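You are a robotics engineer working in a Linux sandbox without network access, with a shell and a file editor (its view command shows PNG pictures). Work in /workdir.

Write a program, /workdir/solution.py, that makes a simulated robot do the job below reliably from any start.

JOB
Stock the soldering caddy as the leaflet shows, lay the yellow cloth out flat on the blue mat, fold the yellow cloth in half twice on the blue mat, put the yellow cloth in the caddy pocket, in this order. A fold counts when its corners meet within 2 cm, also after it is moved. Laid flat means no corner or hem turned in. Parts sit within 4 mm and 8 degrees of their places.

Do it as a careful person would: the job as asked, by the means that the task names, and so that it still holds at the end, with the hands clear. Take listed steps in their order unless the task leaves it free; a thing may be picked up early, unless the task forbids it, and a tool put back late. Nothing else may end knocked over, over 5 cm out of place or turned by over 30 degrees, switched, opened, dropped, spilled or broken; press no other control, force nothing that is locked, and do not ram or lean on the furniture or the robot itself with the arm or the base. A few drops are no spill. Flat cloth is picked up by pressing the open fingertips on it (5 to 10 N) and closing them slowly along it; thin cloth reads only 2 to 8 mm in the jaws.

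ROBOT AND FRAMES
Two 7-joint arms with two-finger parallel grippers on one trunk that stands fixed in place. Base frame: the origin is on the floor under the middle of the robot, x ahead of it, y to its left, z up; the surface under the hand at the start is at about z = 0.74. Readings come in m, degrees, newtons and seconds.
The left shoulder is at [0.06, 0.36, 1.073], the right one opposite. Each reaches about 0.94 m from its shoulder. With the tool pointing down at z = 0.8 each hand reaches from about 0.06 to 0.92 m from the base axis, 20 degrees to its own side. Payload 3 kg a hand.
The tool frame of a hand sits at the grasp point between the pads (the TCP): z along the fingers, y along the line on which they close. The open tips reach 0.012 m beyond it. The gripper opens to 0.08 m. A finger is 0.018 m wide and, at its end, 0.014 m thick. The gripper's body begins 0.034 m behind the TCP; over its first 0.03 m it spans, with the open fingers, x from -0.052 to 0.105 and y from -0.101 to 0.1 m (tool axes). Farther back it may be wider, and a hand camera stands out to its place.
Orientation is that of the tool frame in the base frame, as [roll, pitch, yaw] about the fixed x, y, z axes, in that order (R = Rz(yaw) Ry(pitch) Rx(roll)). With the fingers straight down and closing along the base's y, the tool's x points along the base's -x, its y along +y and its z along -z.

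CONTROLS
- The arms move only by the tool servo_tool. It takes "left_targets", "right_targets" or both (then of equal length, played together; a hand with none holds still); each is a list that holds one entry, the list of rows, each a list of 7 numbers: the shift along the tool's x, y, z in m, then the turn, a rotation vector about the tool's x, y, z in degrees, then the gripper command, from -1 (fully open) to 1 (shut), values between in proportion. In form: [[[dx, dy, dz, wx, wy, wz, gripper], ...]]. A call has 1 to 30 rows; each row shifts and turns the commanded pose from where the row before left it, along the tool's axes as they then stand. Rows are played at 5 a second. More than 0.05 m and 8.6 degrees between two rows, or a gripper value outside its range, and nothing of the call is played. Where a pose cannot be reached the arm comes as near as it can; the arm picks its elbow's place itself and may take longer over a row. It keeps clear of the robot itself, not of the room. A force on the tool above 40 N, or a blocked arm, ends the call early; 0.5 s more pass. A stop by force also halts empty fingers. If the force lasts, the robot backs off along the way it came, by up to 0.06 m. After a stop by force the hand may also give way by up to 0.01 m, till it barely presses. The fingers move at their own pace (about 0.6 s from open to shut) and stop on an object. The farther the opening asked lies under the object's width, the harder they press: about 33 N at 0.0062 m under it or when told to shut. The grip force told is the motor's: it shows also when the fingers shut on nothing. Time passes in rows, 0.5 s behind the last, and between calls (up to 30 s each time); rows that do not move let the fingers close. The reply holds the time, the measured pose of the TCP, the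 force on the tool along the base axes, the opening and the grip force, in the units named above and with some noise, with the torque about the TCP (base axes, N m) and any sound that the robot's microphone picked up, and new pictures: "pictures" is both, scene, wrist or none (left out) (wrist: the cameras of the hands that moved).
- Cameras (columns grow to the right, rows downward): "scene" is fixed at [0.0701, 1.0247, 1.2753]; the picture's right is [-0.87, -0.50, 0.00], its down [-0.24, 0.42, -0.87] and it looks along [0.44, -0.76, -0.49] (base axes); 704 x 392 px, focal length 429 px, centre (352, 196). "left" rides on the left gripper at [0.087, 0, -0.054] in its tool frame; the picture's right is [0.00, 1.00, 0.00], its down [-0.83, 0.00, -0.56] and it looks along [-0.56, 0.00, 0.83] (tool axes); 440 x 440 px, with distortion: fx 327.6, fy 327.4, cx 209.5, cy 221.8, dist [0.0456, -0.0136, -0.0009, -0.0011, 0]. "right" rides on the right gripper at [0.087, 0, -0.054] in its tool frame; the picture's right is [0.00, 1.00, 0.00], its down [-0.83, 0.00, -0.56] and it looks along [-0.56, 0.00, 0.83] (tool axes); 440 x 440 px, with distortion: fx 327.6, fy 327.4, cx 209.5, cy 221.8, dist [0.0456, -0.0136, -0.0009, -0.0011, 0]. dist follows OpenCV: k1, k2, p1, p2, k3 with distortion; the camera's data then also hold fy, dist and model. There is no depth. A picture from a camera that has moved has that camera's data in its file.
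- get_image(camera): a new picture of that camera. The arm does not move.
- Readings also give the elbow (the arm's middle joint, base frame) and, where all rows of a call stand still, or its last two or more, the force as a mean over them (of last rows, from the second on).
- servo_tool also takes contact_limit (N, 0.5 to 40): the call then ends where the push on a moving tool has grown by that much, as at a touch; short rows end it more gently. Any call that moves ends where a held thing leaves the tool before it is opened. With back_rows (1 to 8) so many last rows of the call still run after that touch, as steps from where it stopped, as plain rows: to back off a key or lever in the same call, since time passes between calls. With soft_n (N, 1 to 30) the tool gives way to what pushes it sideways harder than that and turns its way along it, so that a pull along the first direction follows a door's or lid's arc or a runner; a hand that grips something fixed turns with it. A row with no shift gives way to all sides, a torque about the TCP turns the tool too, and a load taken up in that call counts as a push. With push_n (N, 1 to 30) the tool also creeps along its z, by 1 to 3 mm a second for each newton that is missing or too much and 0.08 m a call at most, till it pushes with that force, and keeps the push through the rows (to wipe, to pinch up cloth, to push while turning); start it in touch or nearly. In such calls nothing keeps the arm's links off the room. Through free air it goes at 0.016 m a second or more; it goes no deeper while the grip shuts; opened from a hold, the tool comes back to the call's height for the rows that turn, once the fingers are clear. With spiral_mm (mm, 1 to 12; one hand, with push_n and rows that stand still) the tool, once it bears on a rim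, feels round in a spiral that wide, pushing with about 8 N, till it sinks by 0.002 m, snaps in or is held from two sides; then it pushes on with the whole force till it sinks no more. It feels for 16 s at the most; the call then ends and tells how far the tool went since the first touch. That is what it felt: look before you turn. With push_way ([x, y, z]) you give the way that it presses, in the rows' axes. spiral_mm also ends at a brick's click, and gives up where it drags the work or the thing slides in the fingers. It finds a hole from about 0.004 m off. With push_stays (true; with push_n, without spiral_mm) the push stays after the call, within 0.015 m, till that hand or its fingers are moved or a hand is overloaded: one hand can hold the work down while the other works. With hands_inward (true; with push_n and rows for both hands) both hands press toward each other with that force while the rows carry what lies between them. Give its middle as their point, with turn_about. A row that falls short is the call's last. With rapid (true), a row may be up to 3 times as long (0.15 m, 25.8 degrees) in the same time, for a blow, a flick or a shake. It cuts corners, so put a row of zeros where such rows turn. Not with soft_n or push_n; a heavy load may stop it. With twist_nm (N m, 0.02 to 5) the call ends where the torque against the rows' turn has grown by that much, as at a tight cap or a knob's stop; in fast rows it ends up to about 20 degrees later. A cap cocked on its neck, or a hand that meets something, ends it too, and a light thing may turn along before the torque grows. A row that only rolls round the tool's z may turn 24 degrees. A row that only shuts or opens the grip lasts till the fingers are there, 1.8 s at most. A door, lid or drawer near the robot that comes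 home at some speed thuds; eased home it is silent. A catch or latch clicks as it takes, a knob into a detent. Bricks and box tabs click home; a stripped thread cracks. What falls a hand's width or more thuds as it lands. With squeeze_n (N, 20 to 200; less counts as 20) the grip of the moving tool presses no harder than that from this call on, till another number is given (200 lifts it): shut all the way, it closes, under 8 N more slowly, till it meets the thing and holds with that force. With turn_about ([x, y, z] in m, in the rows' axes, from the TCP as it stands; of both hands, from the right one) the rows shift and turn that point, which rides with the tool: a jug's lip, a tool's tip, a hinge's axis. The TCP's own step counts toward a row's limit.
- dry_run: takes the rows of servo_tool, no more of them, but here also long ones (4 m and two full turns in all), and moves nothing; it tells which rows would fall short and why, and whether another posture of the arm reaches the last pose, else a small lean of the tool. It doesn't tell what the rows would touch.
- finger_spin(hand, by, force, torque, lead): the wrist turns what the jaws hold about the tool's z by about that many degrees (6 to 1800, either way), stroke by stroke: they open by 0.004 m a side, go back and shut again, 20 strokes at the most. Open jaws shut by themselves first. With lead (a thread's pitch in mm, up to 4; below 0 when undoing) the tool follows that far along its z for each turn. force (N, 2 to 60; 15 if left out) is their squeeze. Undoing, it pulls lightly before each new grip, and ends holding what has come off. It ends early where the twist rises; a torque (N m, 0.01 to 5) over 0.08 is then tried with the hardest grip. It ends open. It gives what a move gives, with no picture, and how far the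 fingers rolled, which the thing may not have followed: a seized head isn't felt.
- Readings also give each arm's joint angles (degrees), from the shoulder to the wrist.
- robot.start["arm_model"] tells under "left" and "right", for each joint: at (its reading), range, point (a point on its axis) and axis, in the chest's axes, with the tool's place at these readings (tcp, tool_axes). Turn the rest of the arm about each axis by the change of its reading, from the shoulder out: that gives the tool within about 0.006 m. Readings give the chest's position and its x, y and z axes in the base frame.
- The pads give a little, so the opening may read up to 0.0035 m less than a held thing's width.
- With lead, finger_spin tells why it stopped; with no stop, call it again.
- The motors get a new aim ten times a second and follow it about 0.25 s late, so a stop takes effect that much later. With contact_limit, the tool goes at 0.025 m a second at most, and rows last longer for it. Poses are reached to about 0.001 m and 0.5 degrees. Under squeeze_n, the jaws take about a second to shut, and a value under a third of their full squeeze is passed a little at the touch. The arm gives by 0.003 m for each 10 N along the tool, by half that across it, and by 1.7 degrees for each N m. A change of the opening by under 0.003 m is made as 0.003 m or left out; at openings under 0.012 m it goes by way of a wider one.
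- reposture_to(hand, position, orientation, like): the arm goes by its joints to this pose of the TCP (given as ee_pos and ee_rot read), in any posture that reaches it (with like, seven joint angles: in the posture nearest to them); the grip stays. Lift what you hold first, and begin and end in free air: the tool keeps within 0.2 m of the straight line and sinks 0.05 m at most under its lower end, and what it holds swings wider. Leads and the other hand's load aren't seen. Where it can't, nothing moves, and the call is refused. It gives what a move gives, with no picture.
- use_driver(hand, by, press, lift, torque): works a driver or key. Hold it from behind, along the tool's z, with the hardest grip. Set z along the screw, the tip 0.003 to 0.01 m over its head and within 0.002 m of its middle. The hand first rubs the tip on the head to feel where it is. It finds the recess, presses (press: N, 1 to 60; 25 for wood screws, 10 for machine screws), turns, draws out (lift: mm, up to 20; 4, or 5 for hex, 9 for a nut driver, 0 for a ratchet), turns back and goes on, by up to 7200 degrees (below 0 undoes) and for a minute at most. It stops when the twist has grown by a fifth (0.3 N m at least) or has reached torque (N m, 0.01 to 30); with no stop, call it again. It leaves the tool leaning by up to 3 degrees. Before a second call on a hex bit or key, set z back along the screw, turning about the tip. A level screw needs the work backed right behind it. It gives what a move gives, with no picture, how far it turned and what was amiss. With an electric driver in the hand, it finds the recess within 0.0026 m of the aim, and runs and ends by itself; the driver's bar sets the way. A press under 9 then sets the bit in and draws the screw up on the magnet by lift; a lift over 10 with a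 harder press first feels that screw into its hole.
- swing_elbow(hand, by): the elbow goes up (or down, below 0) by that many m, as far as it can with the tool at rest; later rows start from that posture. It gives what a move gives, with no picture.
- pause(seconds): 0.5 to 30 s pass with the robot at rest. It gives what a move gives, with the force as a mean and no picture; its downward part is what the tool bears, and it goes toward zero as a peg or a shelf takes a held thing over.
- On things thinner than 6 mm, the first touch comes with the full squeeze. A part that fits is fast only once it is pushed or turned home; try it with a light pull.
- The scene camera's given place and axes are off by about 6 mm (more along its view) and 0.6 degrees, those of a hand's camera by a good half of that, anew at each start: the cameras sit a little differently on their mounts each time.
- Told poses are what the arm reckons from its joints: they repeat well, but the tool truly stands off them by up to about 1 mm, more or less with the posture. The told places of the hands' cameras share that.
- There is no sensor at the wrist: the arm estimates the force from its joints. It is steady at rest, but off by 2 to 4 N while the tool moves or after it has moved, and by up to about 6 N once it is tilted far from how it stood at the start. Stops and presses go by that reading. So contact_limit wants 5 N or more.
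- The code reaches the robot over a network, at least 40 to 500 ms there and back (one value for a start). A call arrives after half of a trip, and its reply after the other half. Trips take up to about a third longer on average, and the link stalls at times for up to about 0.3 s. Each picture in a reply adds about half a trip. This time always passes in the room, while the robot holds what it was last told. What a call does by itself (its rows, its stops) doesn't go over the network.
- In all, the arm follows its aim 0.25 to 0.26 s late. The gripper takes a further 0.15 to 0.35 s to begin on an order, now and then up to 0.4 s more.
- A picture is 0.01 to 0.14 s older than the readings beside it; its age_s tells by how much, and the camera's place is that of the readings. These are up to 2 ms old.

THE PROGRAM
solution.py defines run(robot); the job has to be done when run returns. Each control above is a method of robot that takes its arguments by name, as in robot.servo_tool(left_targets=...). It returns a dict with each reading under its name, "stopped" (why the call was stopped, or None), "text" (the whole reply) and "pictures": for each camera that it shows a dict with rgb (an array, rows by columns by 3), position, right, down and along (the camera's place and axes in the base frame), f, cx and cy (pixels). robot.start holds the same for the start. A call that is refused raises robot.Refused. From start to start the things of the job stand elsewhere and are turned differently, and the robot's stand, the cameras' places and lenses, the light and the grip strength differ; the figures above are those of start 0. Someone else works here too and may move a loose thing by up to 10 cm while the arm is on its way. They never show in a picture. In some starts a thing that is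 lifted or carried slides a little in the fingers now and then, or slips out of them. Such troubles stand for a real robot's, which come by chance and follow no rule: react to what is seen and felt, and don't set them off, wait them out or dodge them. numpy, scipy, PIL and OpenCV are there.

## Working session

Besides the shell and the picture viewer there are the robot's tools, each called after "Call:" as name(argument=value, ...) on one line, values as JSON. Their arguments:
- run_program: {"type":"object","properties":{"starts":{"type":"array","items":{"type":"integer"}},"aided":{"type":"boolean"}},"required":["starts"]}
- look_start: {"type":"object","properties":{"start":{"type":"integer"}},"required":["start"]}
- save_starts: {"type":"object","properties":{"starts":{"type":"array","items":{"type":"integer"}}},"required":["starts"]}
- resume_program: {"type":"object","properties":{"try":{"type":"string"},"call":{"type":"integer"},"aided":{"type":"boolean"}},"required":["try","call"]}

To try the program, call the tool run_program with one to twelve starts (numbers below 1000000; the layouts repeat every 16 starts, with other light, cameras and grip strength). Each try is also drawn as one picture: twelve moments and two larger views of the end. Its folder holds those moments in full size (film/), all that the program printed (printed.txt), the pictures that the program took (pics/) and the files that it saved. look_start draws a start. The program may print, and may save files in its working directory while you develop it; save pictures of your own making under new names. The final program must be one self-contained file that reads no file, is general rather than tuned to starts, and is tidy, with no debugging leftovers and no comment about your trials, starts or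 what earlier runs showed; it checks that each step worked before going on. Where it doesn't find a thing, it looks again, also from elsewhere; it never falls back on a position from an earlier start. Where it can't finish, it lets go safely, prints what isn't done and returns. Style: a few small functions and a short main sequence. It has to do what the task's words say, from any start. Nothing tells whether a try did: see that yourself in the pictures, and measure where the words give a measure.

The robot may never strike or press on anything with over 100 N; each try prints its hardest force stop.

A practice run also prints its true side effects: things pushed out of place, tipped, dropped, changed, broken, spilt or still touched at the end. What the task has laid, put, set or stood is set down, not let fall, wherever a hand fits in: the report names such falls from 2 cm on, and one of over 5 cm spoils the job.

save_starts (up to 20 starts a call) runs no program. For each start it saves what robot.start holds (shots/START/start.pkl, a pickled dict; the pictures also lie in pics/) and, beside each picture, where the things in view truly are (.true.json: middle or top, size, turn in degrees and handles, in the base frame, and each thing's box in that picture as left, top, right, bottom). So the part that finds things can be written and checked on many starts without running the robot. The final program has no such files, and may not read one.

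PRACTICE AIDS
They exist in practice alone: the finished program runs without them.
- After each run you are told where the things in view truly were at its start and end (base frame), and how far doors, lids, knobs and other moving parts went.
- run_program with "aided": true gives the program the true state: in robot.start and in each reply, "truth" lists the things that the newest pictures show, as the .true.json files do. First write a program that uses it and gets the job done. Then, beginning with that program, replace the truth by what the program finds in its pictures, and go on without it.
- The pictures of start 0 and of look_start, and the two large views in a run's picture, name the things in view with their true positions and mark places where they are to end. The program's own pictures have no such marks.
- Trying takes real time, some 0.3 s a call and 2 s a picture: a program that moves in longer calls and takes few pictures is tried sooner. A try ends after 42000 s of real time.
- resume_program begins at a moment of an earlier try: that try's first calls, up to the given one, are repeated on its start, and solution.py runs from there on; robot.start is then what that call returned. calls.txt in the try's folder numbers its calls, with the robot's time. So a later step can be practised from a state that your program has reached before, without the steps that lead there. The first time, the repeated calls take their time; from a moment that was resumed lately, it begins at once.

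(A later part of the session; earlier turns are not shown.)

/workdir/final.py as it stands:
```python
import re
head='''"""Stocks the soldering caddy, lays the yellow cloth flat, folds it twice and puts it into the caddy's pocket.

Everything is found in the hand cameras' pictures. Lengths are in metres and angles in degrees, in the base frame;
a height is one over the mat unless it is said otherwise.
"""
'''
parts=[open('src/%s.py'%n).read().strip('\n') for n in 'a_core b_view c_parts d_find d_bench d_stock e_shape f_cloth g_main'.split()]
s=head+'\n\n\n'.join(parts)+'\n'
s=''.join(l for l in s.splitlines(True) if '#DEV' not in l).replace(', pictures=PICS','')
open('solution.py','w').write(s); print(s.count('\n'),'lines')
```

```bash
cd /workdir && cat src/e_shape.py && cat t_gate.py && cat mp.py && ls runs/057_start906 && ls runs/057_start906/pics | tail -8 && tail -14 runs/057_start906/calls.txt
```

```text
# ---------------------------------------------------------------- the cloth: its shape

SIDE = 0.295
STEP = 0.002


class Shape:
    """The cloth's outline on the mat as seen from an eye, counterclockwise in even steps, with its tips."""

    def __init__(self, points, eye):
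        ring = np.r_[points, points[:1]]
        along = np.r_[0, np.cumsum(norm(np.diff(ring, axis=0)))]
        ring = np.stack([np.interp(np.arange(0, along[-1], STEP), along, c) for c in ring.T], 1)
        area = cv2.contourArea(ring.astype(np.float32), oriented=True)
        self.ring = ndimage.gaussian_filter1d(ring if area > 0 else ring[::-1], 0.7, axis=0, mode="wrap")
        self.area, self.middle, self.eye = abs(area), ring.mean(0), eye
        back, ahead = (np.roll(self.ring, k, 0) - self.ring for k in (12, -12))
        angle = (heading(back.T) - heading(ahead.T)) % 360
        self.tips = list(np.nonzero((angle == ndimage.minimum_filter1d(angle, 21, mode="wrap")) & (angle < 140))[0])

    def __getitem__(self, index):
        return self.ring[index % len(self.ring)]

    def between(self, i, j):
        return self[np.arange(i, j + np.sign(j - i), np.sign(j - i))]

    def line(self, i, j):
        """A point of the outline between two indices, and the outward normal there."""
        points = self.between(min(i, j), max(i, j))
        half = len(points) // 2
        return points.mean(0), -across(unit(points[-half:].mean(0) - points[:half].mean(0)))

    def waviness(self, i, j):
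        points = self.between(i, j)
        return abs((points - points[0]) @ across(unit(points[-1] - points[0]))).max()

    def corner(self, i):
        """Where the hems at a tip would meet, and how much (0 to 1) the tip looks like a flat corner."""
        (a, m), (b, n) = self.line(i - 28, i - 7), self.line(i + 7, i + 28)
        if abs(m @ n) > 0.8:
            return self[i], 0.0
        meet = np.linalg.solve([m, n], [a @ m, b @ n])
        missing = norm(self.between(i - 8, i + 8) - meet).min()
        wavy = sum(self.waviness(i + 2 * s, i + 55 * s) for s in (-1, 1))
        return meet, np.exp(-(m @ n / 0.33) ** 2 - (missing / 0.012) ** 2 - (wavy / 0.028) ** 2)

    def frame(self, u):
        """The rectangle that the hems lie on: its middle, its direction nearest to u, and its size along and across that."""
        def misfit(x):
            return (abs((self.ring - x[:2]) @ np.c_[toward(x[2]), across(toward(x[2]))]) - x[3:] / 2).max(1)

        angle = nearest(cv2.minAreaRect(np.float32(self.ring * 1000))[2], heading(u), 90)
        x = np.r_[self.middle, angle, np.ptp(self.ring @ np.c_[toward(angle), across(toward(angle))], axis=0) - 0.005]
        for scale in (0.004, 0.0015):
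            x = least_squares(misfit, x, loss="cauchy", f_scale=scale, x_scale=[1, 1, 400, 1, 1]).x
        return x[:2], toward(x[2]), x[3:]

    def corners(self, u):
        """Where the hems near each corner would meet, in the order of corners_of."""
        middle, u, size = self.frame(u)
        axes, found = np.c_[u, across(u)], []
        for corner in (corners_of(middle, u, *size) - middle) @ axes:
            inside = (corner - (self.ring - middle) @ axes) * np.sign(corner)
            hems = [inside[(abs(inside[:, 1 - k] - 0.04) < 0.027) & (inside[:, k] < 0.03), k] for k in (0, 1)]
            found.append(middle + axes @ (corner - np.sign(corner) * [np.percentile(np.r_[hem, 0.03], 30) for hem in hems]))
        return np.array(found)

    def missing(self, corners):
        return np.array([norm(self.ring - corner).min() for corner in corners])

    def ends(self, corners):
        """The points of the outline that lie farthest toward the corners."""
        return self.ring[np.argmax(self.ring @ (corners - self.middle).T, 0)]

    def shortfalls(self, corners):
        """How much the left, the far, the right and the near hem lack."""
        return SIDE - norm(self.ends(corners) - np.roll(self.ends(corners), -1, 0))

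    def flaw(self):
        """How much (m) a hem or a corner lacks at worst, if the cloth is to lie flat."""
        middle, u, size = self.frame(toward(0))
        missing = self.missing(self.corners(u))
        dent = (size / 2 - abs((self.ring - middle) @ np.c_[u, across(u)])).min(1).max()
        log("  flat?", round(self.area / SIDE ** 2, 3), size, np.round(missing, 3), dent)  #DEV
        return max(*missing, *abs(size - SIDE), 0.75 * dent, (1 - self.area / SIDE ** 2) * 0.22)

    def mismatch(self, u, deep, wide):
        """By how much (m) layers stand out at worst, if the cloth is to be folded to this size; a lack counts for less."""
        corners = self.corners(u)
        excess = norm(corners - np.roll(corners, -1, 0)) - [deep, wide, deep, wide]
        log("  folded?", (excess * 1000).round(1), "missing", (self.missing(corners) * 1000).round(), round(self.area / deep / wide, 3))  #DEV
        return max(excess.max(), -excess.min() / 3, self.missing(corners).max() / 3, (1 - self.area / deep / wide) / 25)

    def is_folded(self):
        return self.area < 0.6 * SIDE ** 2 and self.area > 0.85 * np.prod(cv2.minAreaRect(np.float32(self.ring))[1])

    def edge(self, start, way):
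        """Where the outline lies from a place in the cloth, going one way."""
        ahead = (abs((self.ring - start) @ across(way)) < 0.035) & ((self.ring - start) @ way > 0)
        return start + way * np.percentile((self.ring[ahead] - start) @ way, 40)


def corners_of(middle, u, deep, wide):
    """Near left, far left, far right and near right."""
    return np.array([middle + u * deep / 2 * a + across(u) * wide / 2 * b for a, b in ((-1, 1), (1, 1), (1, -1), (-1, -1))])


def park(rig, bench, hand):
    left_rest = above(np.maximum(bench.corner + [0.18, 0.42], [0.5, 0]), 0.28), tool(-60)
    rig.travel(hand, *(RIGHT_REST if hand == "right" else left_rest))


def camera_over(middle, height):
    """The right hand's pose for a look at a place, from as nearly above it as the arm reaches."""
    out = unit(middle - SHOULDER["right"][:2])
    for pitch in range(28, -1, -4):
        pose = camera_at(above(middle - out * height * np.tan(np.radians(28 - pitch)), height), max(heading(out), 20), pitch)
        if reach_left("right", *pose) > 0.01:
            break
    return pose


def look_at_cloth(rig, bench, middle=None, height=0.002):
    """The cloth's shape, seen from above a place or over the whole free strip, failing that from elsewhere."""
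    rig.lift(HANDS, 0.1)
    park(rig, bench, "left")
    wide = [camera_at(above(bench.corner + [0.075, y], 0.47), 0, 10) for y in (-0.2, 0.1, -0.35)]
    for pose in wide if middle is None else [camera_over(middle, 0.37 if height > 0.002 else 0.41)] + wide:
        rig.travel("right", *pose)
        view = bench.note(rig.view("right"))
        cl("state" if middle is None else "close")  #DEV
        outlines, _ = cv2.findContours(yellow(view).astype(np.uint8), cv2.RETR_EXTERNAL, cv2.CHAIN_APPROX_NONE)
        if any(cv2.contourArea(outline) > 1500 for outline in outlines):
            return Shape(view.on_level(max(outlines, key=cv2.contourArea)[:, 0], MAT + height)[:, :2], view.at)
    raise Unfinished("the cloth was not found")


def corner_heights(rig, bench, shape, corners, hands=HANDS):
    """How high the corners stand: as far up their lines of sight from above as a low view across the cloth shows yellow."""
    ends, ups, heights = shape.ends(corners), np.arange(0, 0.04, 0.0005), np.zeros(4)
    for hand in hands:
        other, pair = ("right", [2, 3]) if hand == "left" else ("left", [0, 1])
        way = unit(corners[pair].mean(0) - shape.middle)
        park(rig, bench, other)
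        rig.travel(hand, *in_reach(hand, *camera_at(above(shape.middle - way * 0.13, 0.14), heading(way), -24)))
        view = rig.view(hand)
        for i in pair:
            foot = above(ends[i] + unit(shape.middle - ends[i]) * 0.002, 0.002)
            sight = foot + np.outer(ups, (shape.eye - foot) / (shape.eye - foot)[2])
            seen = np.r_[0, ups[sample(yellow(view), view.pixels(sight)) > 0.5], 1]
            heights[i] = seen[np.argmax(np.diff(seen) > 0.004)]
    return heights
import sys,re,glob,numpy as np
def P(l): return np.c_[np.array(eval(re.search(r' xy (\[\[.*?\]\])',l)[1])),eval(re.search(r' z (\[.*?\])',l)[1])].astype(float)
rows=[]
for r in sys.argv[2:]:
  for f in sorted(glob.glob('runs/%s_start*/log.txt'%r)):
    L=open(f).read().split('\n')
    for k,l in enumerate(L):
        if l.startswith(sys.argv[1]+' gaps'):
            g=[x for x in L[k:k+4] if 'folded?' in x]
            if not g: continue
            c=P(l); d=[c[i]-c[j] for i in range(4) for j in range(i)]
            xy=np.sort([np.linalg.norm(x[:2]) for x in d]); d3=np.sort([np.linalg.norm(x) for x in d]); n=1 if sys.argv[1]=='ONCE' else -1
            rows.append((d3[n],'%s xy%3d 3d%3d top%3s %s'%(f[5:8]+'_'+f[14:17],xy[n],d3[n],l.split('top ')[1].split()[0],g[0][9:].replace('.0,',',').replace(', ',','))))
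for _,r in sorted(rows): print(r)
#!/usr/bin/env python3
# mp.py cols scale crop(y0:y1 or -) RUN:name,name ...   names like 125r, or -3l (3rd picture of that camera from the end)
import sys,glob,cv2,numpy as np,os
cols=int(sys.argv[1]); sc=float(sys.argv[2]); y0,y1=(0,440) if sys.argv[3]=='-' else map(int,sys.argv[3].split(':')); ims=[]
for a in sys.argv[4:]:
    r,names=a.split(':'); run=sorted(glob.glob('runs/'+r.replace('_','_start')+'*'))[0]
    for n in names.split(','):
        cam={'l':'left','r':'right'}[n[-1]]; k=int(n[:-1]); f=sorted(glob.glob(f'{run}/pics/*_{cam}.png'))[k] if k<0 else f'{run}/pics/{k:03d}_{cam}.png'
        im=cv2.imread(f)[::-1,::-1][y0:y1]; im=cv2.resize(im,None,fx=sc,fy=sc,interpolation=cv2.INTER_AREA if sc<1 else cv2.INTER_CUBIC)
        cv2.putText(im,run[-3:]+':'+os.path.basename(f)[:5],(3,im.shape[0]-5),0,.45,(0,0,255),1); ims.append(im)
while len(ims)%cols: ims.append(ims[0]*0)
cv2.imwrite('v/m.png',np.vstack([np.hstack(ims[i:i+cols]) for i in range(0,len(ims),cols)]))
calls.txt
film
film.png
pics
printed.txt
solution.py
978_right.json
978_right.png
981_left.json
981_left.png
984_right.json
984_right.png
995_right.json
995_right.png
1470 3788.5 s get_image
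1471 3790.4 s servo_tool
1472 3793.4 s servo_tool
1473 3795.8 s servo_tool
1474 3799.5 s servo_tool
1475 3804.2 s servo_tool
1476 3810.5 s servo_tool
1477 3813.6 s servo_tool
1478 3814.6 s servo_tool
1479 3818.0 s servo_tool
1480 3820.5 s reposture_to
1481 3823.7 s servo_tool
1482 3825.9 s reposture_to
1483 3826.2 s get_image
```

```bash
cd /workdir && cat src/d_bench.py && cat src/b_view.py && cat t_903b.py && cat t_smoke3.py
```

```text
# ---------------------------------------------------------------- the bench

CELL = 0.002
LEVELS = MAT + 0.0001 + np.r_[np.arange(0, 0.11, 0.002), np.arange(0.11, 0.28, 0.01)]
FIXTURES = [box((-0.135, -0.285, -0.032), (0.135, 0.215, -0.022)), box((-0.106, -0.271, -0.03), (0.106, 0.065, -0.018)),
            box((-0.122, -0.285, -0.03), (0.122, -0.27, -0.012)), box((-0.122, 0.06, -0.03), (0.122, 0.082, -0.012)),
            box((-0.106, -0.064, -0.02), (0.106, 0.065, 0)), box((-0.106, -0.271, -0.02), (0.106, -0.264, 0)),
            box((-0.106, -0.271, -0.02), (-0.1, 0, 0)), box((0.1, -0.271, -0.02), (0.106, 0, 0)),
            box((0.025, -0.82, -0.032), (0.3, -0.775, 0.015)), box((-0.2, -0.82, -0.032), (0.3, -0.797, 0.015))]
SHELF = np.array([0.25, 0.11, 0.285])


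class Bench:
    """Where the caddy and the parts are, and where the mat has been seen to be free."""

    def __init__(self, caddy, parts, views):
        self.caddy, self.parts = caddy, parts
        board = placed(np.mgrid[-0.12:0.12:0.005, 0.085:0.205:0.005, -0.022:-0.021].reshape(3, -1).T, caddy)
        self.grey = np.nanmedian(np.vstack([sample(view.rgb, view.pixels(board), np.nan) for view in views]), 0)
        self.grid = np.mgrid[-0.36:0.46:CELL, -0.8:0.66:CELL, 0:1][..., 0].transpose(1, 2, 0) + above(caddy[0], 0)
        self.free = self.grid[..., 0] < caddy[0][0] + np.where(self.grid[..., 1] < caddy[0][1] - 0.66, 0.28, 0.15)
        self.corner, self.pocket = placed(np.array([[-0.185, -0.285, 0], [0, -0.164, 0]]), caddy)[:, :2]

    def note(self, view):
        self.free |= sample((blue(view) | yellow(view)) & ~view.covered_by(view.fingers, 3), view.pixels(self.grid)) > 0.5
        return classify(view, self.parts, self.grey)

    def cells(self, points):
        return (points[..., :2] - self.grid[0, 0, :2]) / CELL

    def footprint(self, corners):
        mask = np.zeros(self.free.shape, np.uint8)
        return cv2.fillConvexPoly(mask, cv2.convexHull(np.int32(self.cells(corners)[:, ::-1] * 16)), 1, shift=4) > 0

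    def solids(self, but=()):
        return [solid for part in self.parts if part.pose and part not in but for solid in part.at()]

    def heights(self, solids, sides):
        """The height of everything on the bench; what is not known is taken to rise like the leaflet, its sides so many times steeper."""
        for solid in solids:
            self.free |= cv2.dilate(np.uint8(self.footprint(solid)), np.ones((7, 7))) > 0
        patches = ndimage.label(self.free)[0]
        heights = MAT + np.clip(2.7 * CELL * (ndimage.distance_transform_edt(patches != patches[0, 0], (1, sides)) - 1), 0, 0.265)
        for solid in [placed(corners, self.caddy) for corners in FIXTURES] + solids:
            faces, under = ConvexHull(solid).equations, self.footprint(solid)
            faces = faces[faces[:, 2] > 0.05]
            heights[under] = np.maximum(heights[under], ((self.grid[under][:, :2] @ faces[:, :2].T + faces[:, 3]) / -faces[:, 2]).min(1))
        return heights

    def under_shelf(self, pose):
        """Whether the hand keeps clear of the wall shelf behind the board."""
        return not (placed(placed(PALM_SKIN, pose), inverse(self.caddy)) > SHELF).all(1).any()

    def seat(self, part, yaw):
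        return compose(self.caddy, (np.r_[part.hole, HOLE_FLOOR - CADDY_TOP + part.size[2] / 2], turn(UP, yaw)))


def skin(solids, step):
    """Points all over the faces of convex solids."""
    weights = np.array([(a, b, 40 - a - b) for a in range(41) for b in range(41 - a)]) / 40
    points = np.vstack([weights @ corners[face] for corners in solids for face in ConvexHull(corners).simplices])
    return points[np.unique(np.round(points / step), axis=0, return_index=True)[1]]


PALM_SKIN = skin(PALM, 0.008)
FINGER_SKIN = skin([box((-0.009, 0, -0.008), (0.009, 0.014, 0.012)), box((-0.0105, 0.005, -0.034), (0.0105, 0.027, -0.008))], 0.003)


class Terrain:
    """The room that the bench leaves to a hand that comes straight down."""

    def __init__(self, bench, solids, sides=1):
        self.bench, self.heights = bench, bench.heights(solids, sides)
        gaps = [cv2.distanceTransform(np.uint8(self.heights < z), cv2.DIST_L2, 5) * CELL for z in LEVELS]
        self.gaps = np.array([0 * gaps[0]] + gaps, np.float32)

    def cell(self, points):
        return tuple(np.clip(np.int32(self.bench.cells(points) + 0.5), 0, np.array(self.heights.shape) - 1).T)

    def room(self, points):
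        """The level distance from each point to anything that is as high."""
        return self.gaps[(np.searchsorted(LEVELS, points[:, 2]), *self.cell(points))] - CELL / 2

    def room_for_hand(self, pose, opening):
        finger = FINGER_SKIN + [0, opening / 2, 0]
        return min(self.room(placed(np.r_[finger, finger * [1, -1, 1]], raised(pose, -0.001))).min(),
                   self.room(placed(PALM_SKIN, raised(pose, -0.003))).min() - 0.005)

    def keep_off(self, p, R):
        """The place, drawn back as far as it takes to keep the gripper's body off the things on the bench."""
        places, palm = p + np.arange(0, 0.3, 0.005)[:, None] * [-1, 0, 0.3], PALM_SKIN @ R.T - 0.003 * UP
        q = next((q for q in places if self.room(q + palm).min() > 0.003), p)  #DEV
        if norm(q - p) > 0.001 and p[2] < MAT + 0.06: log("  KEPT OFF", p, q - p)  #DEV
        return next((q for q in places if self.room(q + palm).min() > 0.003), p)
# ---------------------------------------------------------------- seeing

class View:
    """A hand camera's picture; mount corrects the camera's told place (shift and turn, in its own axes)."""

    def __init__(self, shot, mount, fingers=()):
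        self.shot, self.fingers = shot, fingers
        self.rgb = cv2.GaussianBlur(shot["rgb"].astype(np.float32), (0, 0), 0.6)
        self.K = np.array([[shot["f"], 0, shot["cx"]], [0, shot.get("fy", shot["f"]), shot["cy"]], [0, 0, 1]])
        self.dist = np.array(shot.get("dist", np.zeros(5)), float)
        self.aim(mount)

    def aim(self, mount):
        told = np.c_[self.shot["right"], self.shot["down"], self.shot["along"]]
        self.R = (Rotation.from_matrix(told) * Rotation.from_rotvec(mount[3:])).as_matrix()
        self.at = self.shot["position"] + told @ mount[:3]

    def pixels(self, points):
        c = (points - self.at) @ self.R
        x, y = (np.clip(c[..., i] / np.maximum(c[..., 2], 1e-6), -1.5, 1.5) for i in (0, 1))
        k1, k2, p1, p2, _ = self.dist
        r2 = x * x + y * y
        gain = 1 + r2 * (k1 + k2 * r2)
        u = x * gain + 2 * p1 * x * y + p2 * (r2 + 2 * x * x)
        v = y * gain + p1 * (r2 + 2 * y * y) + 2 * p2 * x * y
        return np.stack([u * self.K[0, 0] + self.K[0, 2], v * self.K[1, 1] + self.K[1, 2]], -1)

    def on_level(self, pixels, z):
        flat = cv2.undistortPoints(np.array(pixels, float).reshape(-1, 1, 2), self.K, self.dist)[:, 0]
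        rays = np.c_[flat, np.ones(len(flat))] @ self.R.T
        return self.at + rays * ((z - self.at[2]) / rays[:, 2:])

    def scale(self, point):
        """Pixels a metre at a point."""
        return self.K[0, 0] / max((point - self.at) @ self.R[:, 2], 0.05)

    def covered_by(self, solids, wider=0):
        """The pixels behind convex solids, each given by its corners."""
        mask = np.zeros(self.rgb.shape[:2], np.uint8)
        for corners in solids:
            cv2.fillConvexPoly(mask, cv2.convexHull(np.int32(self.pixels(corners) * 16)), 1, shift=4)
        return cv2.dilate(mask, np.ones((2 * wider + 1,) * 2)) > 0


def camera_at(place, yaw=0.0, pitch=34.0):
    """The tool pose that puts the hand's camera at a place; at the usual pitch it looks straight down."""
    R = tool(yaw, pitch)
    return place - R @ LENS, R


def sample(image, pixels, outside=0.0):
    """An image's values at an array of pixels."""
    image, places = np.float32(image), np.float32(pixels).reshape(-1, pixels.shape[-2], 2)
    values = cv2.remap(image, places, None, cv2.INTER_LINEAR, borderValue=(outside,) * 3)
    return values.reshape(pixels.shape[:-1] + image.shape[2:])


def blurred(mask, sigma):
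    return cv2.GaussianBlur(np.float32(mask), (0, 0), sigma)


def yellow(view):
    r, g, b = view.rgb.transpose(2, 0, 1)
    return (np.minimum(r, g) - b > 0.35 * r + 4) & (g > 0.62 * r) & (r > 0.9 * g)


def blue(view):
    r, g, b = view.rgb.transpose(2, 0, 1)
    return (b > 1.15 * r + 3) & (g > r)


def outline(view, solids):
    """Points round the silhouette of convex solids, with their outward normals in the picture."""
    points, normals = [], []
    for corners in solids:
        pixels = view.pixels(corners)
        hull = cv2.convexHull(np.float32(pixels), returnPoints=False)[:, 0]
        hull = np.r_[hull, hull[0]]
        sides = np.diff(pixels[hull], axis=0)
        along = np.r_[0, np.cumsum(norm(sides))]
        steps = np.linspace(0, along[-1], int(min(along[-1] / 3, 90)) + 3)[1:-1]
        points.append(np.stack([np.interp(steps, along, c) for c in corners[hull].T], 1))
        sides = sides[np.searchsorted(along, steps) - 1]
        normals.append(sides[:, ::-1] * [1, -1] / norm(sides)[:, None])
    points, normals = np.vstack(points), np.vstack(normals)
    outer = sample(view.covered_by(solids), view.pixels(points) + 2 * normals) < 0.5
    return points[outer], normals[outer]


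def edges(view, inside, solids, reach):
    """Where the picture has the solids' outline: its points, their true pixels, the normals and weights."""
    points, normals = outline(view, solids)
    if len(points):
        seen = ~np.isnan(sample(inside, view.pixels(points), np.nan))
        points, normals = points[seen], normals[seen]
    if not len(points):
        return points, normals, normals, np.zeros(0)
    steps, start = np.arange(-reach - 2, reach + 2.1, 0.5), view.pixels(points)
    lines = start[:, None] + normals[:, None] * steps[:, None]
    rgb, inside, steps = sample(view.rgb, lines), sample(inside, lines, np.nan), steps[4:-4]
    gate = np.nan_to_num(np.clip(inside[:, :-8] - inside[:, 8:], 0, 1))
    sharp = norm(rgb[:, 5:-3] - rgb[:, 3:-5]) * gate
    best = steps[np.argmax(sharp * np.exp(-(steps / reach) ** 2 / 2), 1)]
    peak = (sharp * (abs(steps - best[:, None]) < 1.6)) ** 3 + 1e-9
    shifts = peak @ steps / peak.sum(1)
    return points, start + normals * shifts[:, None], normals, np.clip(peak.max(1) ** (1 / 3) / 15 - 0.15, 0, 1)


def misfit(view, points, pixels, normals, weights):
    return ((view.pixels(points) - pixels) * normals).sum(1) * weights


def best_fit(misfits, x, reach):
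    """The numbers (in units of how far they may be off) that leave the least misfit, stray edges aside."""
    soft = max(reach / 5, 0.4)
    return least_squares(lambda x: np.r_[np.arcsinh(np.concatenate(misfits(x)) / soft) * soft, x], x, max_nfev=8, diff_step=None).x
from off import *
import warnings,functools; warnings.simplefilter('ignore')
np.set_printoptions(precision=3,suppress=True,linewidth=200)
st=sys.argv[1]; R='/workdir/runs/057_start'+st
allp=sorted(glob.glob(R+'/pics/*.png'),key=lambda f:int(os.path.basename(f).split('_')[0]))[3:]
ts=[float(l.split()[1]) for l in open(R+'/calls.txt') if 'get_image' in l]
parts=S.leaflet_parts(); z=np.zeros(6); views=[wview(f) for f in allp[:7]]
caddy=S.find_caddy(views[0],parts)
caddy,ml=S.fit_caddy(views[1:],parts,caddy,z,np.r_[.01,.01,.0002,0,0,.05,S.MOUNT],(14,8,4,2,2)); views[0].aim(ml)
bench=S.Bench(caddy,parts,views[-3:]); [bench.note(v) for v in views]
rs=[f for f in allp if 'right' in f]
mr=S.fit_caddy([wview(f) for f in rs[:3]],parts,caddy,z,np.r_[0.0005, 0.0005, 0.0002, 0, 0, 0.002, S.MOUNT],(14,8,4,2,2))[1]
M={'left':ml,'right':mr}
for f in allp[7:allp.index(rs[3])+1]:
    if 'left' in f and json.load(open(f[:-3]+'json'))['position'][2]>1.1 or f==rs[3]: bench.note(wview(f,.08,M['left' if 'left' in f else 'right']))
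for p in parts: p.pose=bench.seat(p,90)
ter=S.Terrain(bench,bench.solids(),10)
flat=S.best_place(ter,range(0,31,5),S.flat_margins); u=flat[1]
print(st,'corner',bench.corner,'flat',flat[0],round(S.heading(u)),'margins',np.array(list(S.grip_margins(ter,S.sheet_grips(S.corners_of(*flat,S.SIDE,S.SIDE))))),'mount',mr)
class Rg:
    def __init__(s,fs): s.fs=fs
    def travel(s,*a): pass
    def view(s,h): f=s.fs.pop(0); assert h in os.path.basename(f),f; return wview(f,.08,M[h])
first=True
for k,(f,t) in enumerate(zip(allp,ts)):
    if 'right' not in f or k<allp.index(rs[3]): continue
    h=json.load(open(f[:-3]+'json'))['position'][2]-S.MAT
    if .45<h<.48: first=True
    if .36<h<.39: print('%5d    FOLD'%t)
    if not .39<h<.45: continue
    v=wview(f,.08,mr); o,_=cv2.findContours(S.yellow(v).astype(np.uint8),cv2.RETR_EXTERNAL,cv2.CHAIN_APPROX_NONE)
    s=S.Shape(v.on_level(max(o,key=cv2.contourArea)[:,0],S.MAT+.002)[:,:2],v.at); c=s.corners(u)
    try: hs=S.corner_heights(Rg(allp[k+1:k+3]),bench,s,c)*1000
    except Exception as e: hs=np.full(4,np.nan)
    lack=S.outline_lack(s,u); m=np.array(list(S.grip_margins(ter,S.sheet_grips(c))))
    lee=18*np.interp(t,[4000,7500],[0,1])**2; ok=max(lack*1000,*(hs-S.LIPS*1000))<lee
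    print('%5d'%t,os.path.basename(f)[:4],'*' if first else ' ','a%.3f f%2.0f lack%3.0f'%(s.area/S.SIDE**2,1000*s.flaw(),1000*lack),'short',(s.shortfalls(c)*1000).round().astype(int),'h',hs.round(1),'off',((c.mean(0)-flat[0])*1000).round().astype(int),'ang %.0f'%(S.heading(s.frame(u)[1])-S.heading(u)),'m',(m*1000).round().astype(int),'FLAT' if ok else '','BADPLACE' if m.min()<-.004 else ''); first=False
# smoke test of the cloth chain with a synthetic cloth; reports the least room per calling function. args: start (of run 039)
from fake import *
import inspect,collections,warnings; warnings.simplefilter('ignore')
ST=int(sys.argv[1]); L=ST%16; rng=np.random.default_rng(ST); FREE=pickle.load(open('v/free.pkl','rb'))[ST]
T=start_truth(L); bc=T['caddy board']['centre']; c=(np.array([bc[0],bc[1]+.035,.772]),np.eye(3)); C=np.array(bc[:2])-[.185,.25]
W={'poly':C+[.2,-.2]+np.array([[0,.06],[.07,0],[.02,-.08],[-.06,-.03]])}
DEV=hasattr(S,'TRUTH')
def setc(poly,own,z=[.745]*4):
    W['poly']=poly; W['z']=np.array(z)
    if DEV: S.TRUTH['yellow cloth']={'own_corners':np.c_[own,z].tolist(),'lies_open':1,'top_z':.75}
ROOM=collections.defaultdict(lambda:[9,9,9]); TER=[]
class F(Fake):
    def get_image(s,camera):
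        p=np.array(s.n[camera+'_ee_pos']); R=Ro.from_euler('xyz',s.n[camera+'_ee_rot'],degrees=True).as_matrix()
        d=dict(position=p+R@S.LENS,right=R@[0,1,0],down=R@[-.829,0,-.559],along=R@[-.559,0,.829],f=327.,cx=215.,cy=220.,rgb=np.zeros((440,440,3),np.uint8)+np.uint8([60,100,140]))
        v=S.View(d,np.zeros(6)); P=np.c_[W['poly'],[.742]*4]; cv2.fillPoly(d['rgb'],[np.int32(v.pixels(P)*16)],(220,180,10),shift=4)
        for i in range(4):
            if W['z'][i]>.746:
                a,b=S.unit(P[i-1]-P[i])*.02,S.unit(P[(i+1)%4]-P[i])*.02
                cv2.fillPoly(d['rgb'],[np.int32(v.pixels(np.array([P[i]+a,P[i]+b,P[i]+(a+b)*.25+[0,0,W['z'][i]-.742]]))*16)],(220,180,10),shift=4)
        for f in p+S.fingers(s.n[camera+'_grip_width'])@R.T: cv2.fillConvexPoly(d['rgb'],cv2.convexHull(np.int32(v.pixels(f))),(20,20,20))
        if inspect.stack()[2][3]=='corner_heights': cv2.imwrite('/workdir/v/low_%s.png'%camera,d['rgb'][:,:,::-1])
        return {'pictures':{camera:d}}
    def servo_tool(s,**k):
        who=[f[3] for f in inspect.stack() if f[3] in('uncurl','corner_heights','take_stack','lay_in_pocket','drape','spread','sweep','wipe','pinch_up','look_at_cloth','fetch_back')]
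        if TER and who:
            at={h:(np.array(s.n[h+'_ee_pos']),Ro.from_euler('xyz',s.n[h+'_ee_rot'],degrees=True)) for h in S.HANDS}; op={h:s.n[h+'_grip_width'] for h in S.HANDS}
            for i in range(len(next(v for n,v in k.items() if n.endswith('targets'))[0])):
                for h in S.HANDS:
                    if h+'_targets' in k: r=k[h+'_targets'][0][i]; p,R=at[h]; at[h]=p+R.apply(r[:3]),R*Ro.from_rotvec(r[3:6],degrees=True); op[h]=(1-r[6])*.04
                P={h:(p,R.as_matrix()) for h,(p,R) in at.items()}
                now=[min(TER[0].room_for_hand(S.raised(P[h],.003),op[h]) for h in P),S.arms_apart(P['left'],P['right']),min(S.reach_left(h,*P[h]) for h in P)]
                ROOM[who[-1]]=np.minimum(ROOM[who[-1]],now)
        return super().servo_tool(**k)
r=F(L,[]); del r.start['truth']; r.n.pop('truth'); setc(W['poly'],W['poly'])
def mb(rig):
    b=S.Bench(c,S.leaflet_parts(),[rig.view('left')]); b.grey=np.array([90.,90,90]); b.free=FREE.copy(); b.note=lambda v:v; return b
S.meet_bench=mb
def st(rig,b):
    for p in b.parts: p.pose=b.seat(p,90)
    rig.travel('left',S.above(c[0],.3),S.tool(-60)); rig.travel('right',*S.RIGHT_REST)
    TER.append(S.Terrain(b,b.solids(),10))
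S.stock=st; S.STOCK=1; S.T_END=900
def wrap(name,after,before=None):
    f=getattr(S,name)
    def g(*a):
        if before: before(*a)
        x=f(*a); after(*a); return x
    setattr(S,name,g)
loose=lambda *a: setc(*[C+[.2,-.2]+np.array([[.1,.14],[.1,-.14],[-.1,-.05],[-.12,.14]])]*2)
wrap('sweep',loose); wrap('fetch_back',loose)
wrap('spread',lambda rig,sh,place,*a: setc(*[S.corners_of(*place[0],.295,.295)]*2,.74+rng.choice([.003,.013,.018],4)))
wrap('uncurl',lambda *a: setc(W['poly'],W['poly'],np.where(rng.random(4)<.3,.743,W['z'])))
def draped(rig,grips,hem,way,*a):
    if grips[-1].layers==1: u=S.across(way); k=S.corners_of(hem+way*.07,u,.295,.145)
    else: k=S.corners_of(hem+way*.07,way,.146,.146)
    setc(k,k)
N=[0]
def pk(rig,b,g,c):
    N[0]+=1; k=S.corners_of(b.pocket,S.toward(2),.147+.03*(N[0]==1),.147); setc(k,k)
wrap('lay_in_pocket',pk); wrap('drape',draped)
_w=S.Rig.width
S.Rig.width=lambda s,h: .0018 if 'uncurl' in [f[3] for f in inspect.stack()[1:5]] and s.opening[h]<.001 else _w(s,h)
_t=S.take_by_faces
S.take_by_faces=lambda rig,grips: [g for g in _t(rig,grips) if rng.random()>(float(os.environ.get('MISS',.2)) if isinstance(g,S.Lip) else .1)]
S.run(r); print(ST,r.calls,r.n['t'],{k:np.round(np.array(v)*1000).astype(int).tolist() for k,v in ROOM.items()})
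if DEV: print('\n'.join(l[:170] for l in open('/tmp/off/log.txt').read().split('\n') if l.startswith(('HEIGHTS','  gate','Trace','  File','  KEPT')) or 'Error' in l or len(sys.argv)>2)[-1500:])
```

```bash
cd /workdir && python3 final.py && ./mp.py 4 0.9 - 057_906:-1r 057_900:-1r 057_904:-1r 057_909:-1r 057_901:-1r 057_902:-1r 057_905:-1r 057_908:-1r 057_910:-1r 057_911:-1r && python3 t_gate.py POCKET 053 054 055 056 && cat off.py
```

```text
1989 lines
053_831 xy  8 3d 10 top 33  [8.4,2.3,6.4,3.4] missing [7,4,3,5.0] 1.059
054_837 xy 10 3d 11 top 31  [6.2,5.1,5.5,4.2] missing [5,5,2,5.0] 1.063
053_828 xy  5 3d 11 top 28  [8.1,6.5,8.6,5.7] missing [5,3,2,5.0] 1.091
054_839 xy  7 3d 11 top 31  [5.5,5.9,7.5,3.3] missing [5,4,5,4.0] 1.063
055_851 xy  9 3d 11 top 28  [5.1,7,5.5,4.5] missing [4,4,2,6.0] 1.063
054_842 xy  9 3d 11 top 28  [8.4,8.8,8.6,5.1] missing [6,4,3,5.0] 1.098
055_861 xy 11 3d 12 top 31  [6.1,7.2,7.5,5.2] missing [6,2,4,4.0] 1.075
054_847 xy 10 3d 12 top 30  [6.8,2,5.9,3.7] missing [7,4,2,6.0] 1.047
053_818 xy 12 3d 13 top 38  [5.6,7.8,-0.4,4.0] missing [4,3,4,13.0] 1.037
054_843 xy  6 3d 13 top 29  [5.7,4.7,6.7,2.8] missing [3,2,3,4.0] 1.058
055_849 xy 13 3d 14 top 29  [9.8,5.2,5.7,3.9] missing [8,3,3,3.0] 1.071
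053_818 xy 14 3d 14 top 38  [3.6,3.9,4.5,2.1] missing [4,8,1,6.0] 1.033
053_820 xy 13 3d 15 top 39  [4.7,7.7,8.1,-3.2] missing [5,4,5,7.0] 1.04
054_843 xy 10 3d 15 top 30  [5.5,7.3,4.9,3.7] missing [7,5,3,4.0] 1.064
053_831 xy 12 3d 15 top 30  [7.2,3.5,5.6,4.2] missing [6,3,2,6.0] 1.059
055_859 xy 14 3d 15 top 38  [4.9,11.8,7.7,5.9] missing [6,5,10,7.0] 1.079
053_816 xy 11 3d 15 top 34  [4.9,6.8,7.2,4.7] missing [6,4,5,4.0] 1.06
053_822 xy 15 3d 16 top 37  [6.3,5.3,6.3,6.1] missing [6,6,1,7.0] 1.07
053_824 xy 13 3d 18 top 31  [5.4,5.8,5.2,3.9] missing [4,5,2,5.0] 1.06
053_824 xy 17 3d 18 top 33  [7.4,6.2,6.5,4.2] missing [8,2,4,4.0] 1.069
055_853 xy 17 3d 20 top 34  [6.6,15.6,7.2,5.9] missing [4,4,12,6.0] 1.096
053_827 xy 21 3d 21 top 36  [4.8,4.3,4.5,2.7] missing [4,5,2,4.0] 1.044
054_837 xy 22 3d 22 top 37  [7.3,15.6,8.1,8.4] missing [5,2,12,12.0] 1.112
054_833 xy 11 3d 22 top 35  [5,7.1,5.7,4.5] missing [4,5,2,7.0] 1.063
054_844 xy 17 3d 22 top 33  [5.6,4.1,5.4,3.7] missing [6,1,2,3.0] 1.053
053_816 xy 18 3d 22 top 38  [5.1,6.2,4.4,1.2] missing [6,2,1,11.0] 1.038
055_854 xy 22 3d 22 top 38  [10.6,12.5,13.2,7.2] missing [8,3,6,12.0] 1.127
053_817 xy 21 3d 22 top 42  [16.8,5.1,9.1,3.0] missing [3,10,7,5.0] 1.1
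054_835 xy 22 3d 25 top 33  [5.6,4,5.5,3.0] missing [5,3,1,4.0] 1.054
# offline helpers: load solution.py as a module, load saved pictures as shots
import json,glob,os,cv2,numpy as np,importlib.util,sys
os.makedirs('/tmp/off',exist_ok=True); _c=os.getcwd(); os.chdir('/tmp/off')
spec=importlib.util.spec_from_file_location('S','/workdir/solution.py'); S=importlib.util.module_from_spec(spec); spec.loader.exec_module(S); os.chdir(_c)
def shot(f):
    j=json.load(open(f[:-3]+'json')); d={k:(np.array(v) if isinstance(v,list) else v) for k,v in j.items()}
    d['rgb']=np.ascontiguousarray(cv2.imread(f)[:,:,::-1]); return d
def view(f): return S.View(shot(f),np.zeros(6))
def start_truth(s):
    T={}
    for f in glob.glob(f'/workdir/shots/{s%16}/pics/*.true.json'):
        d=json.load(open(f)); d=d if isinstance(d,list) else d.get('things',d)
        for t in d: T[t['name']]=t
    return T
def pics(run,cam='right'): return sorted(glob.glob(run+f'/pics/*{cam}.png'),key=lambda f:int(os.path.basename(f).split('_')[0]))
def grid(ims,cols,out='/workdir/v/m.png'):
    ims=list(ims)
    while len(ims)%cols: ims.append(ims[0]*0)
    cv2.imwrite(out,np.vstack([np.hstack(ims[i:i+cols]) for i in range(0,len(ims),cols)]))
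def wview(f,opening=.08,mount=np.zeros(6)):
    s=shot(f); C=np.c_[s['right'],s['down'],s['along']]; T=np.array([[0,1,0],[-.829,0,-.559],[-.559,0,.829]]).T
    R=S.Rotation.from_matrix(C@T.T).as_matrix(); p=s['position']-R@S.LENS
    v=S.View(s,mount,p+S.fingers(opening)@R.T); v.tool=(p,R); return v
def draw(v,solids,im=None,k=2,col=(0,255,255)):
    if im is None: im=cv2.resize(v.shot['rgb'][:,:,::-1],None,fx=k,fy=k,interpolation=cv2.INTER_CUBIC)
    for c in solids: cv2.polylines(im,[cv2.convexHull(np.int32(((v.pixels(c)+.5)*k-.5)*16))],True,col,1,cv2.LINE_AA,shift=4)
    return im
```

View /workdir/v/m.png

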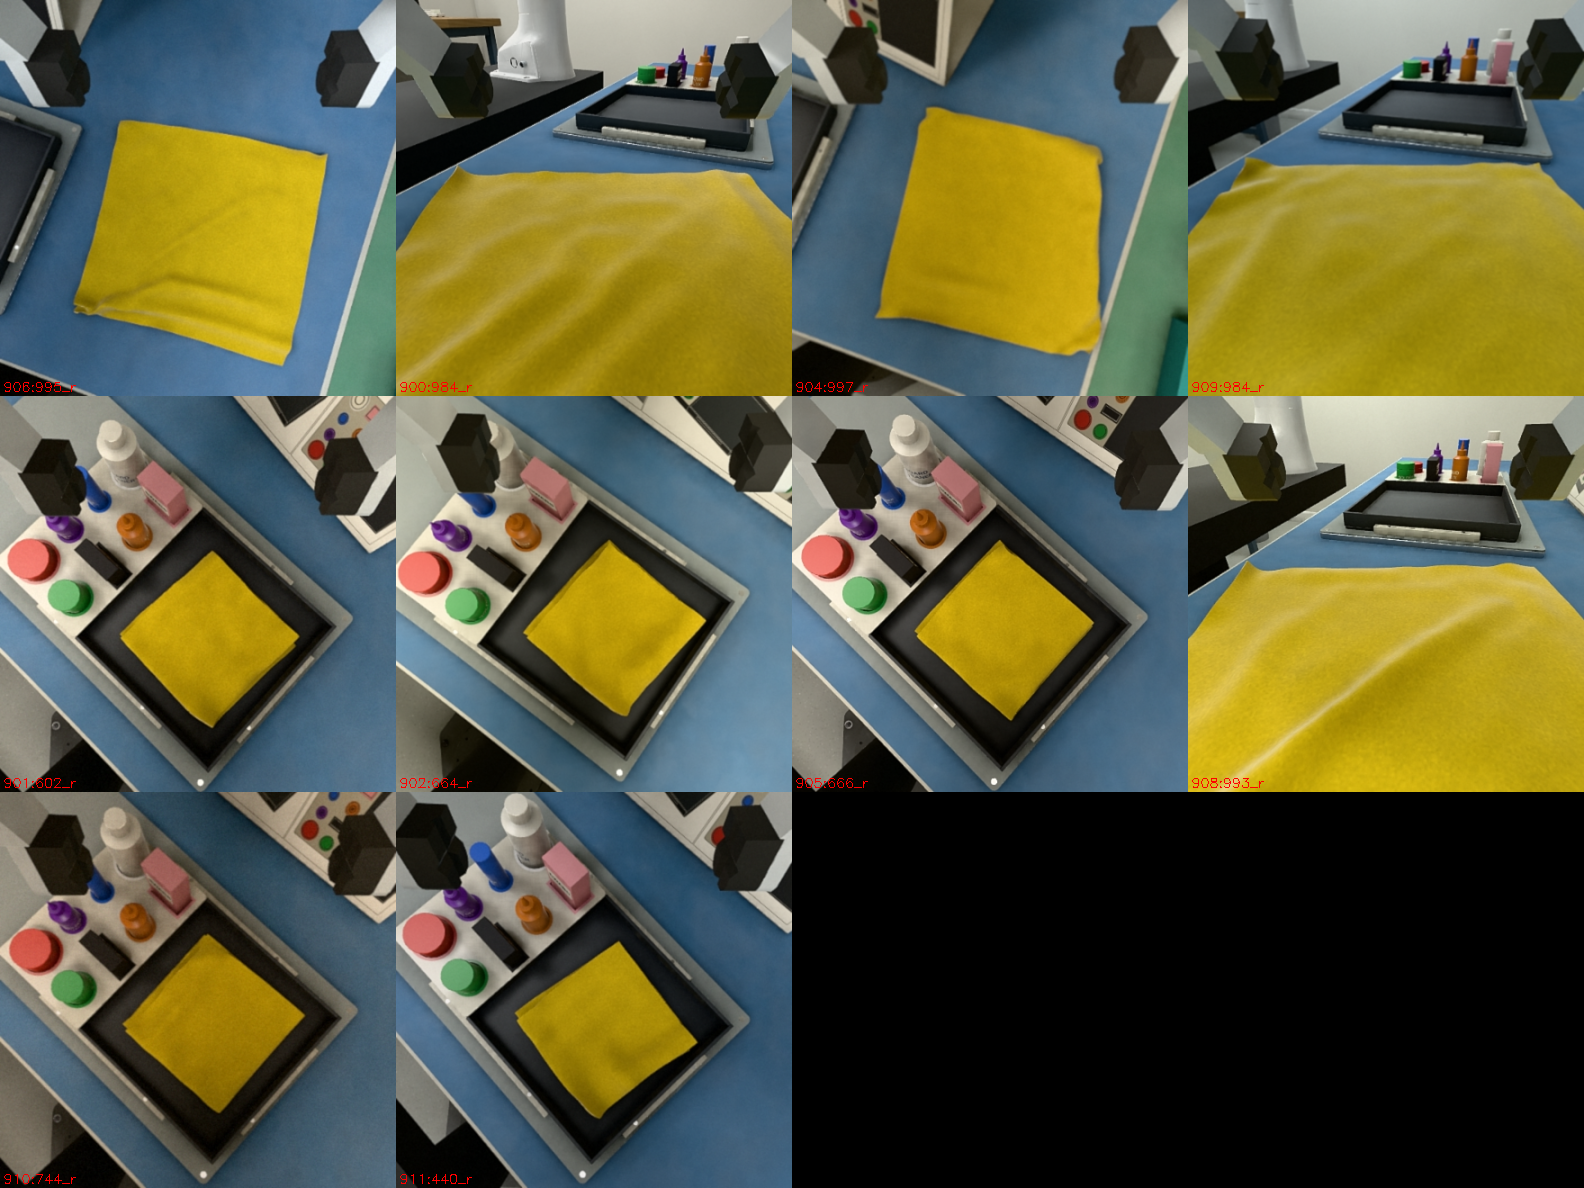

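```bash
cd /workdir && sed -i "s|sorted(glob.glob(f'{run}/pics/\*_{cam}.png'))\[k\]|sorted(glob.glob(f'{run}/pics/*_{cam}.png'),key=lambda f:int(os.path.basename(f).split('_')[0]))[k]|" mp.py && ./mp.py 5 0.8 - 057_906:-4r,-3r,-2r,-1r 057_900:-1r 057_904:-1r 057_909:-1r 057_908:-1r 057_910:-2r 057_911:-2r
```

```text
(no output)
```

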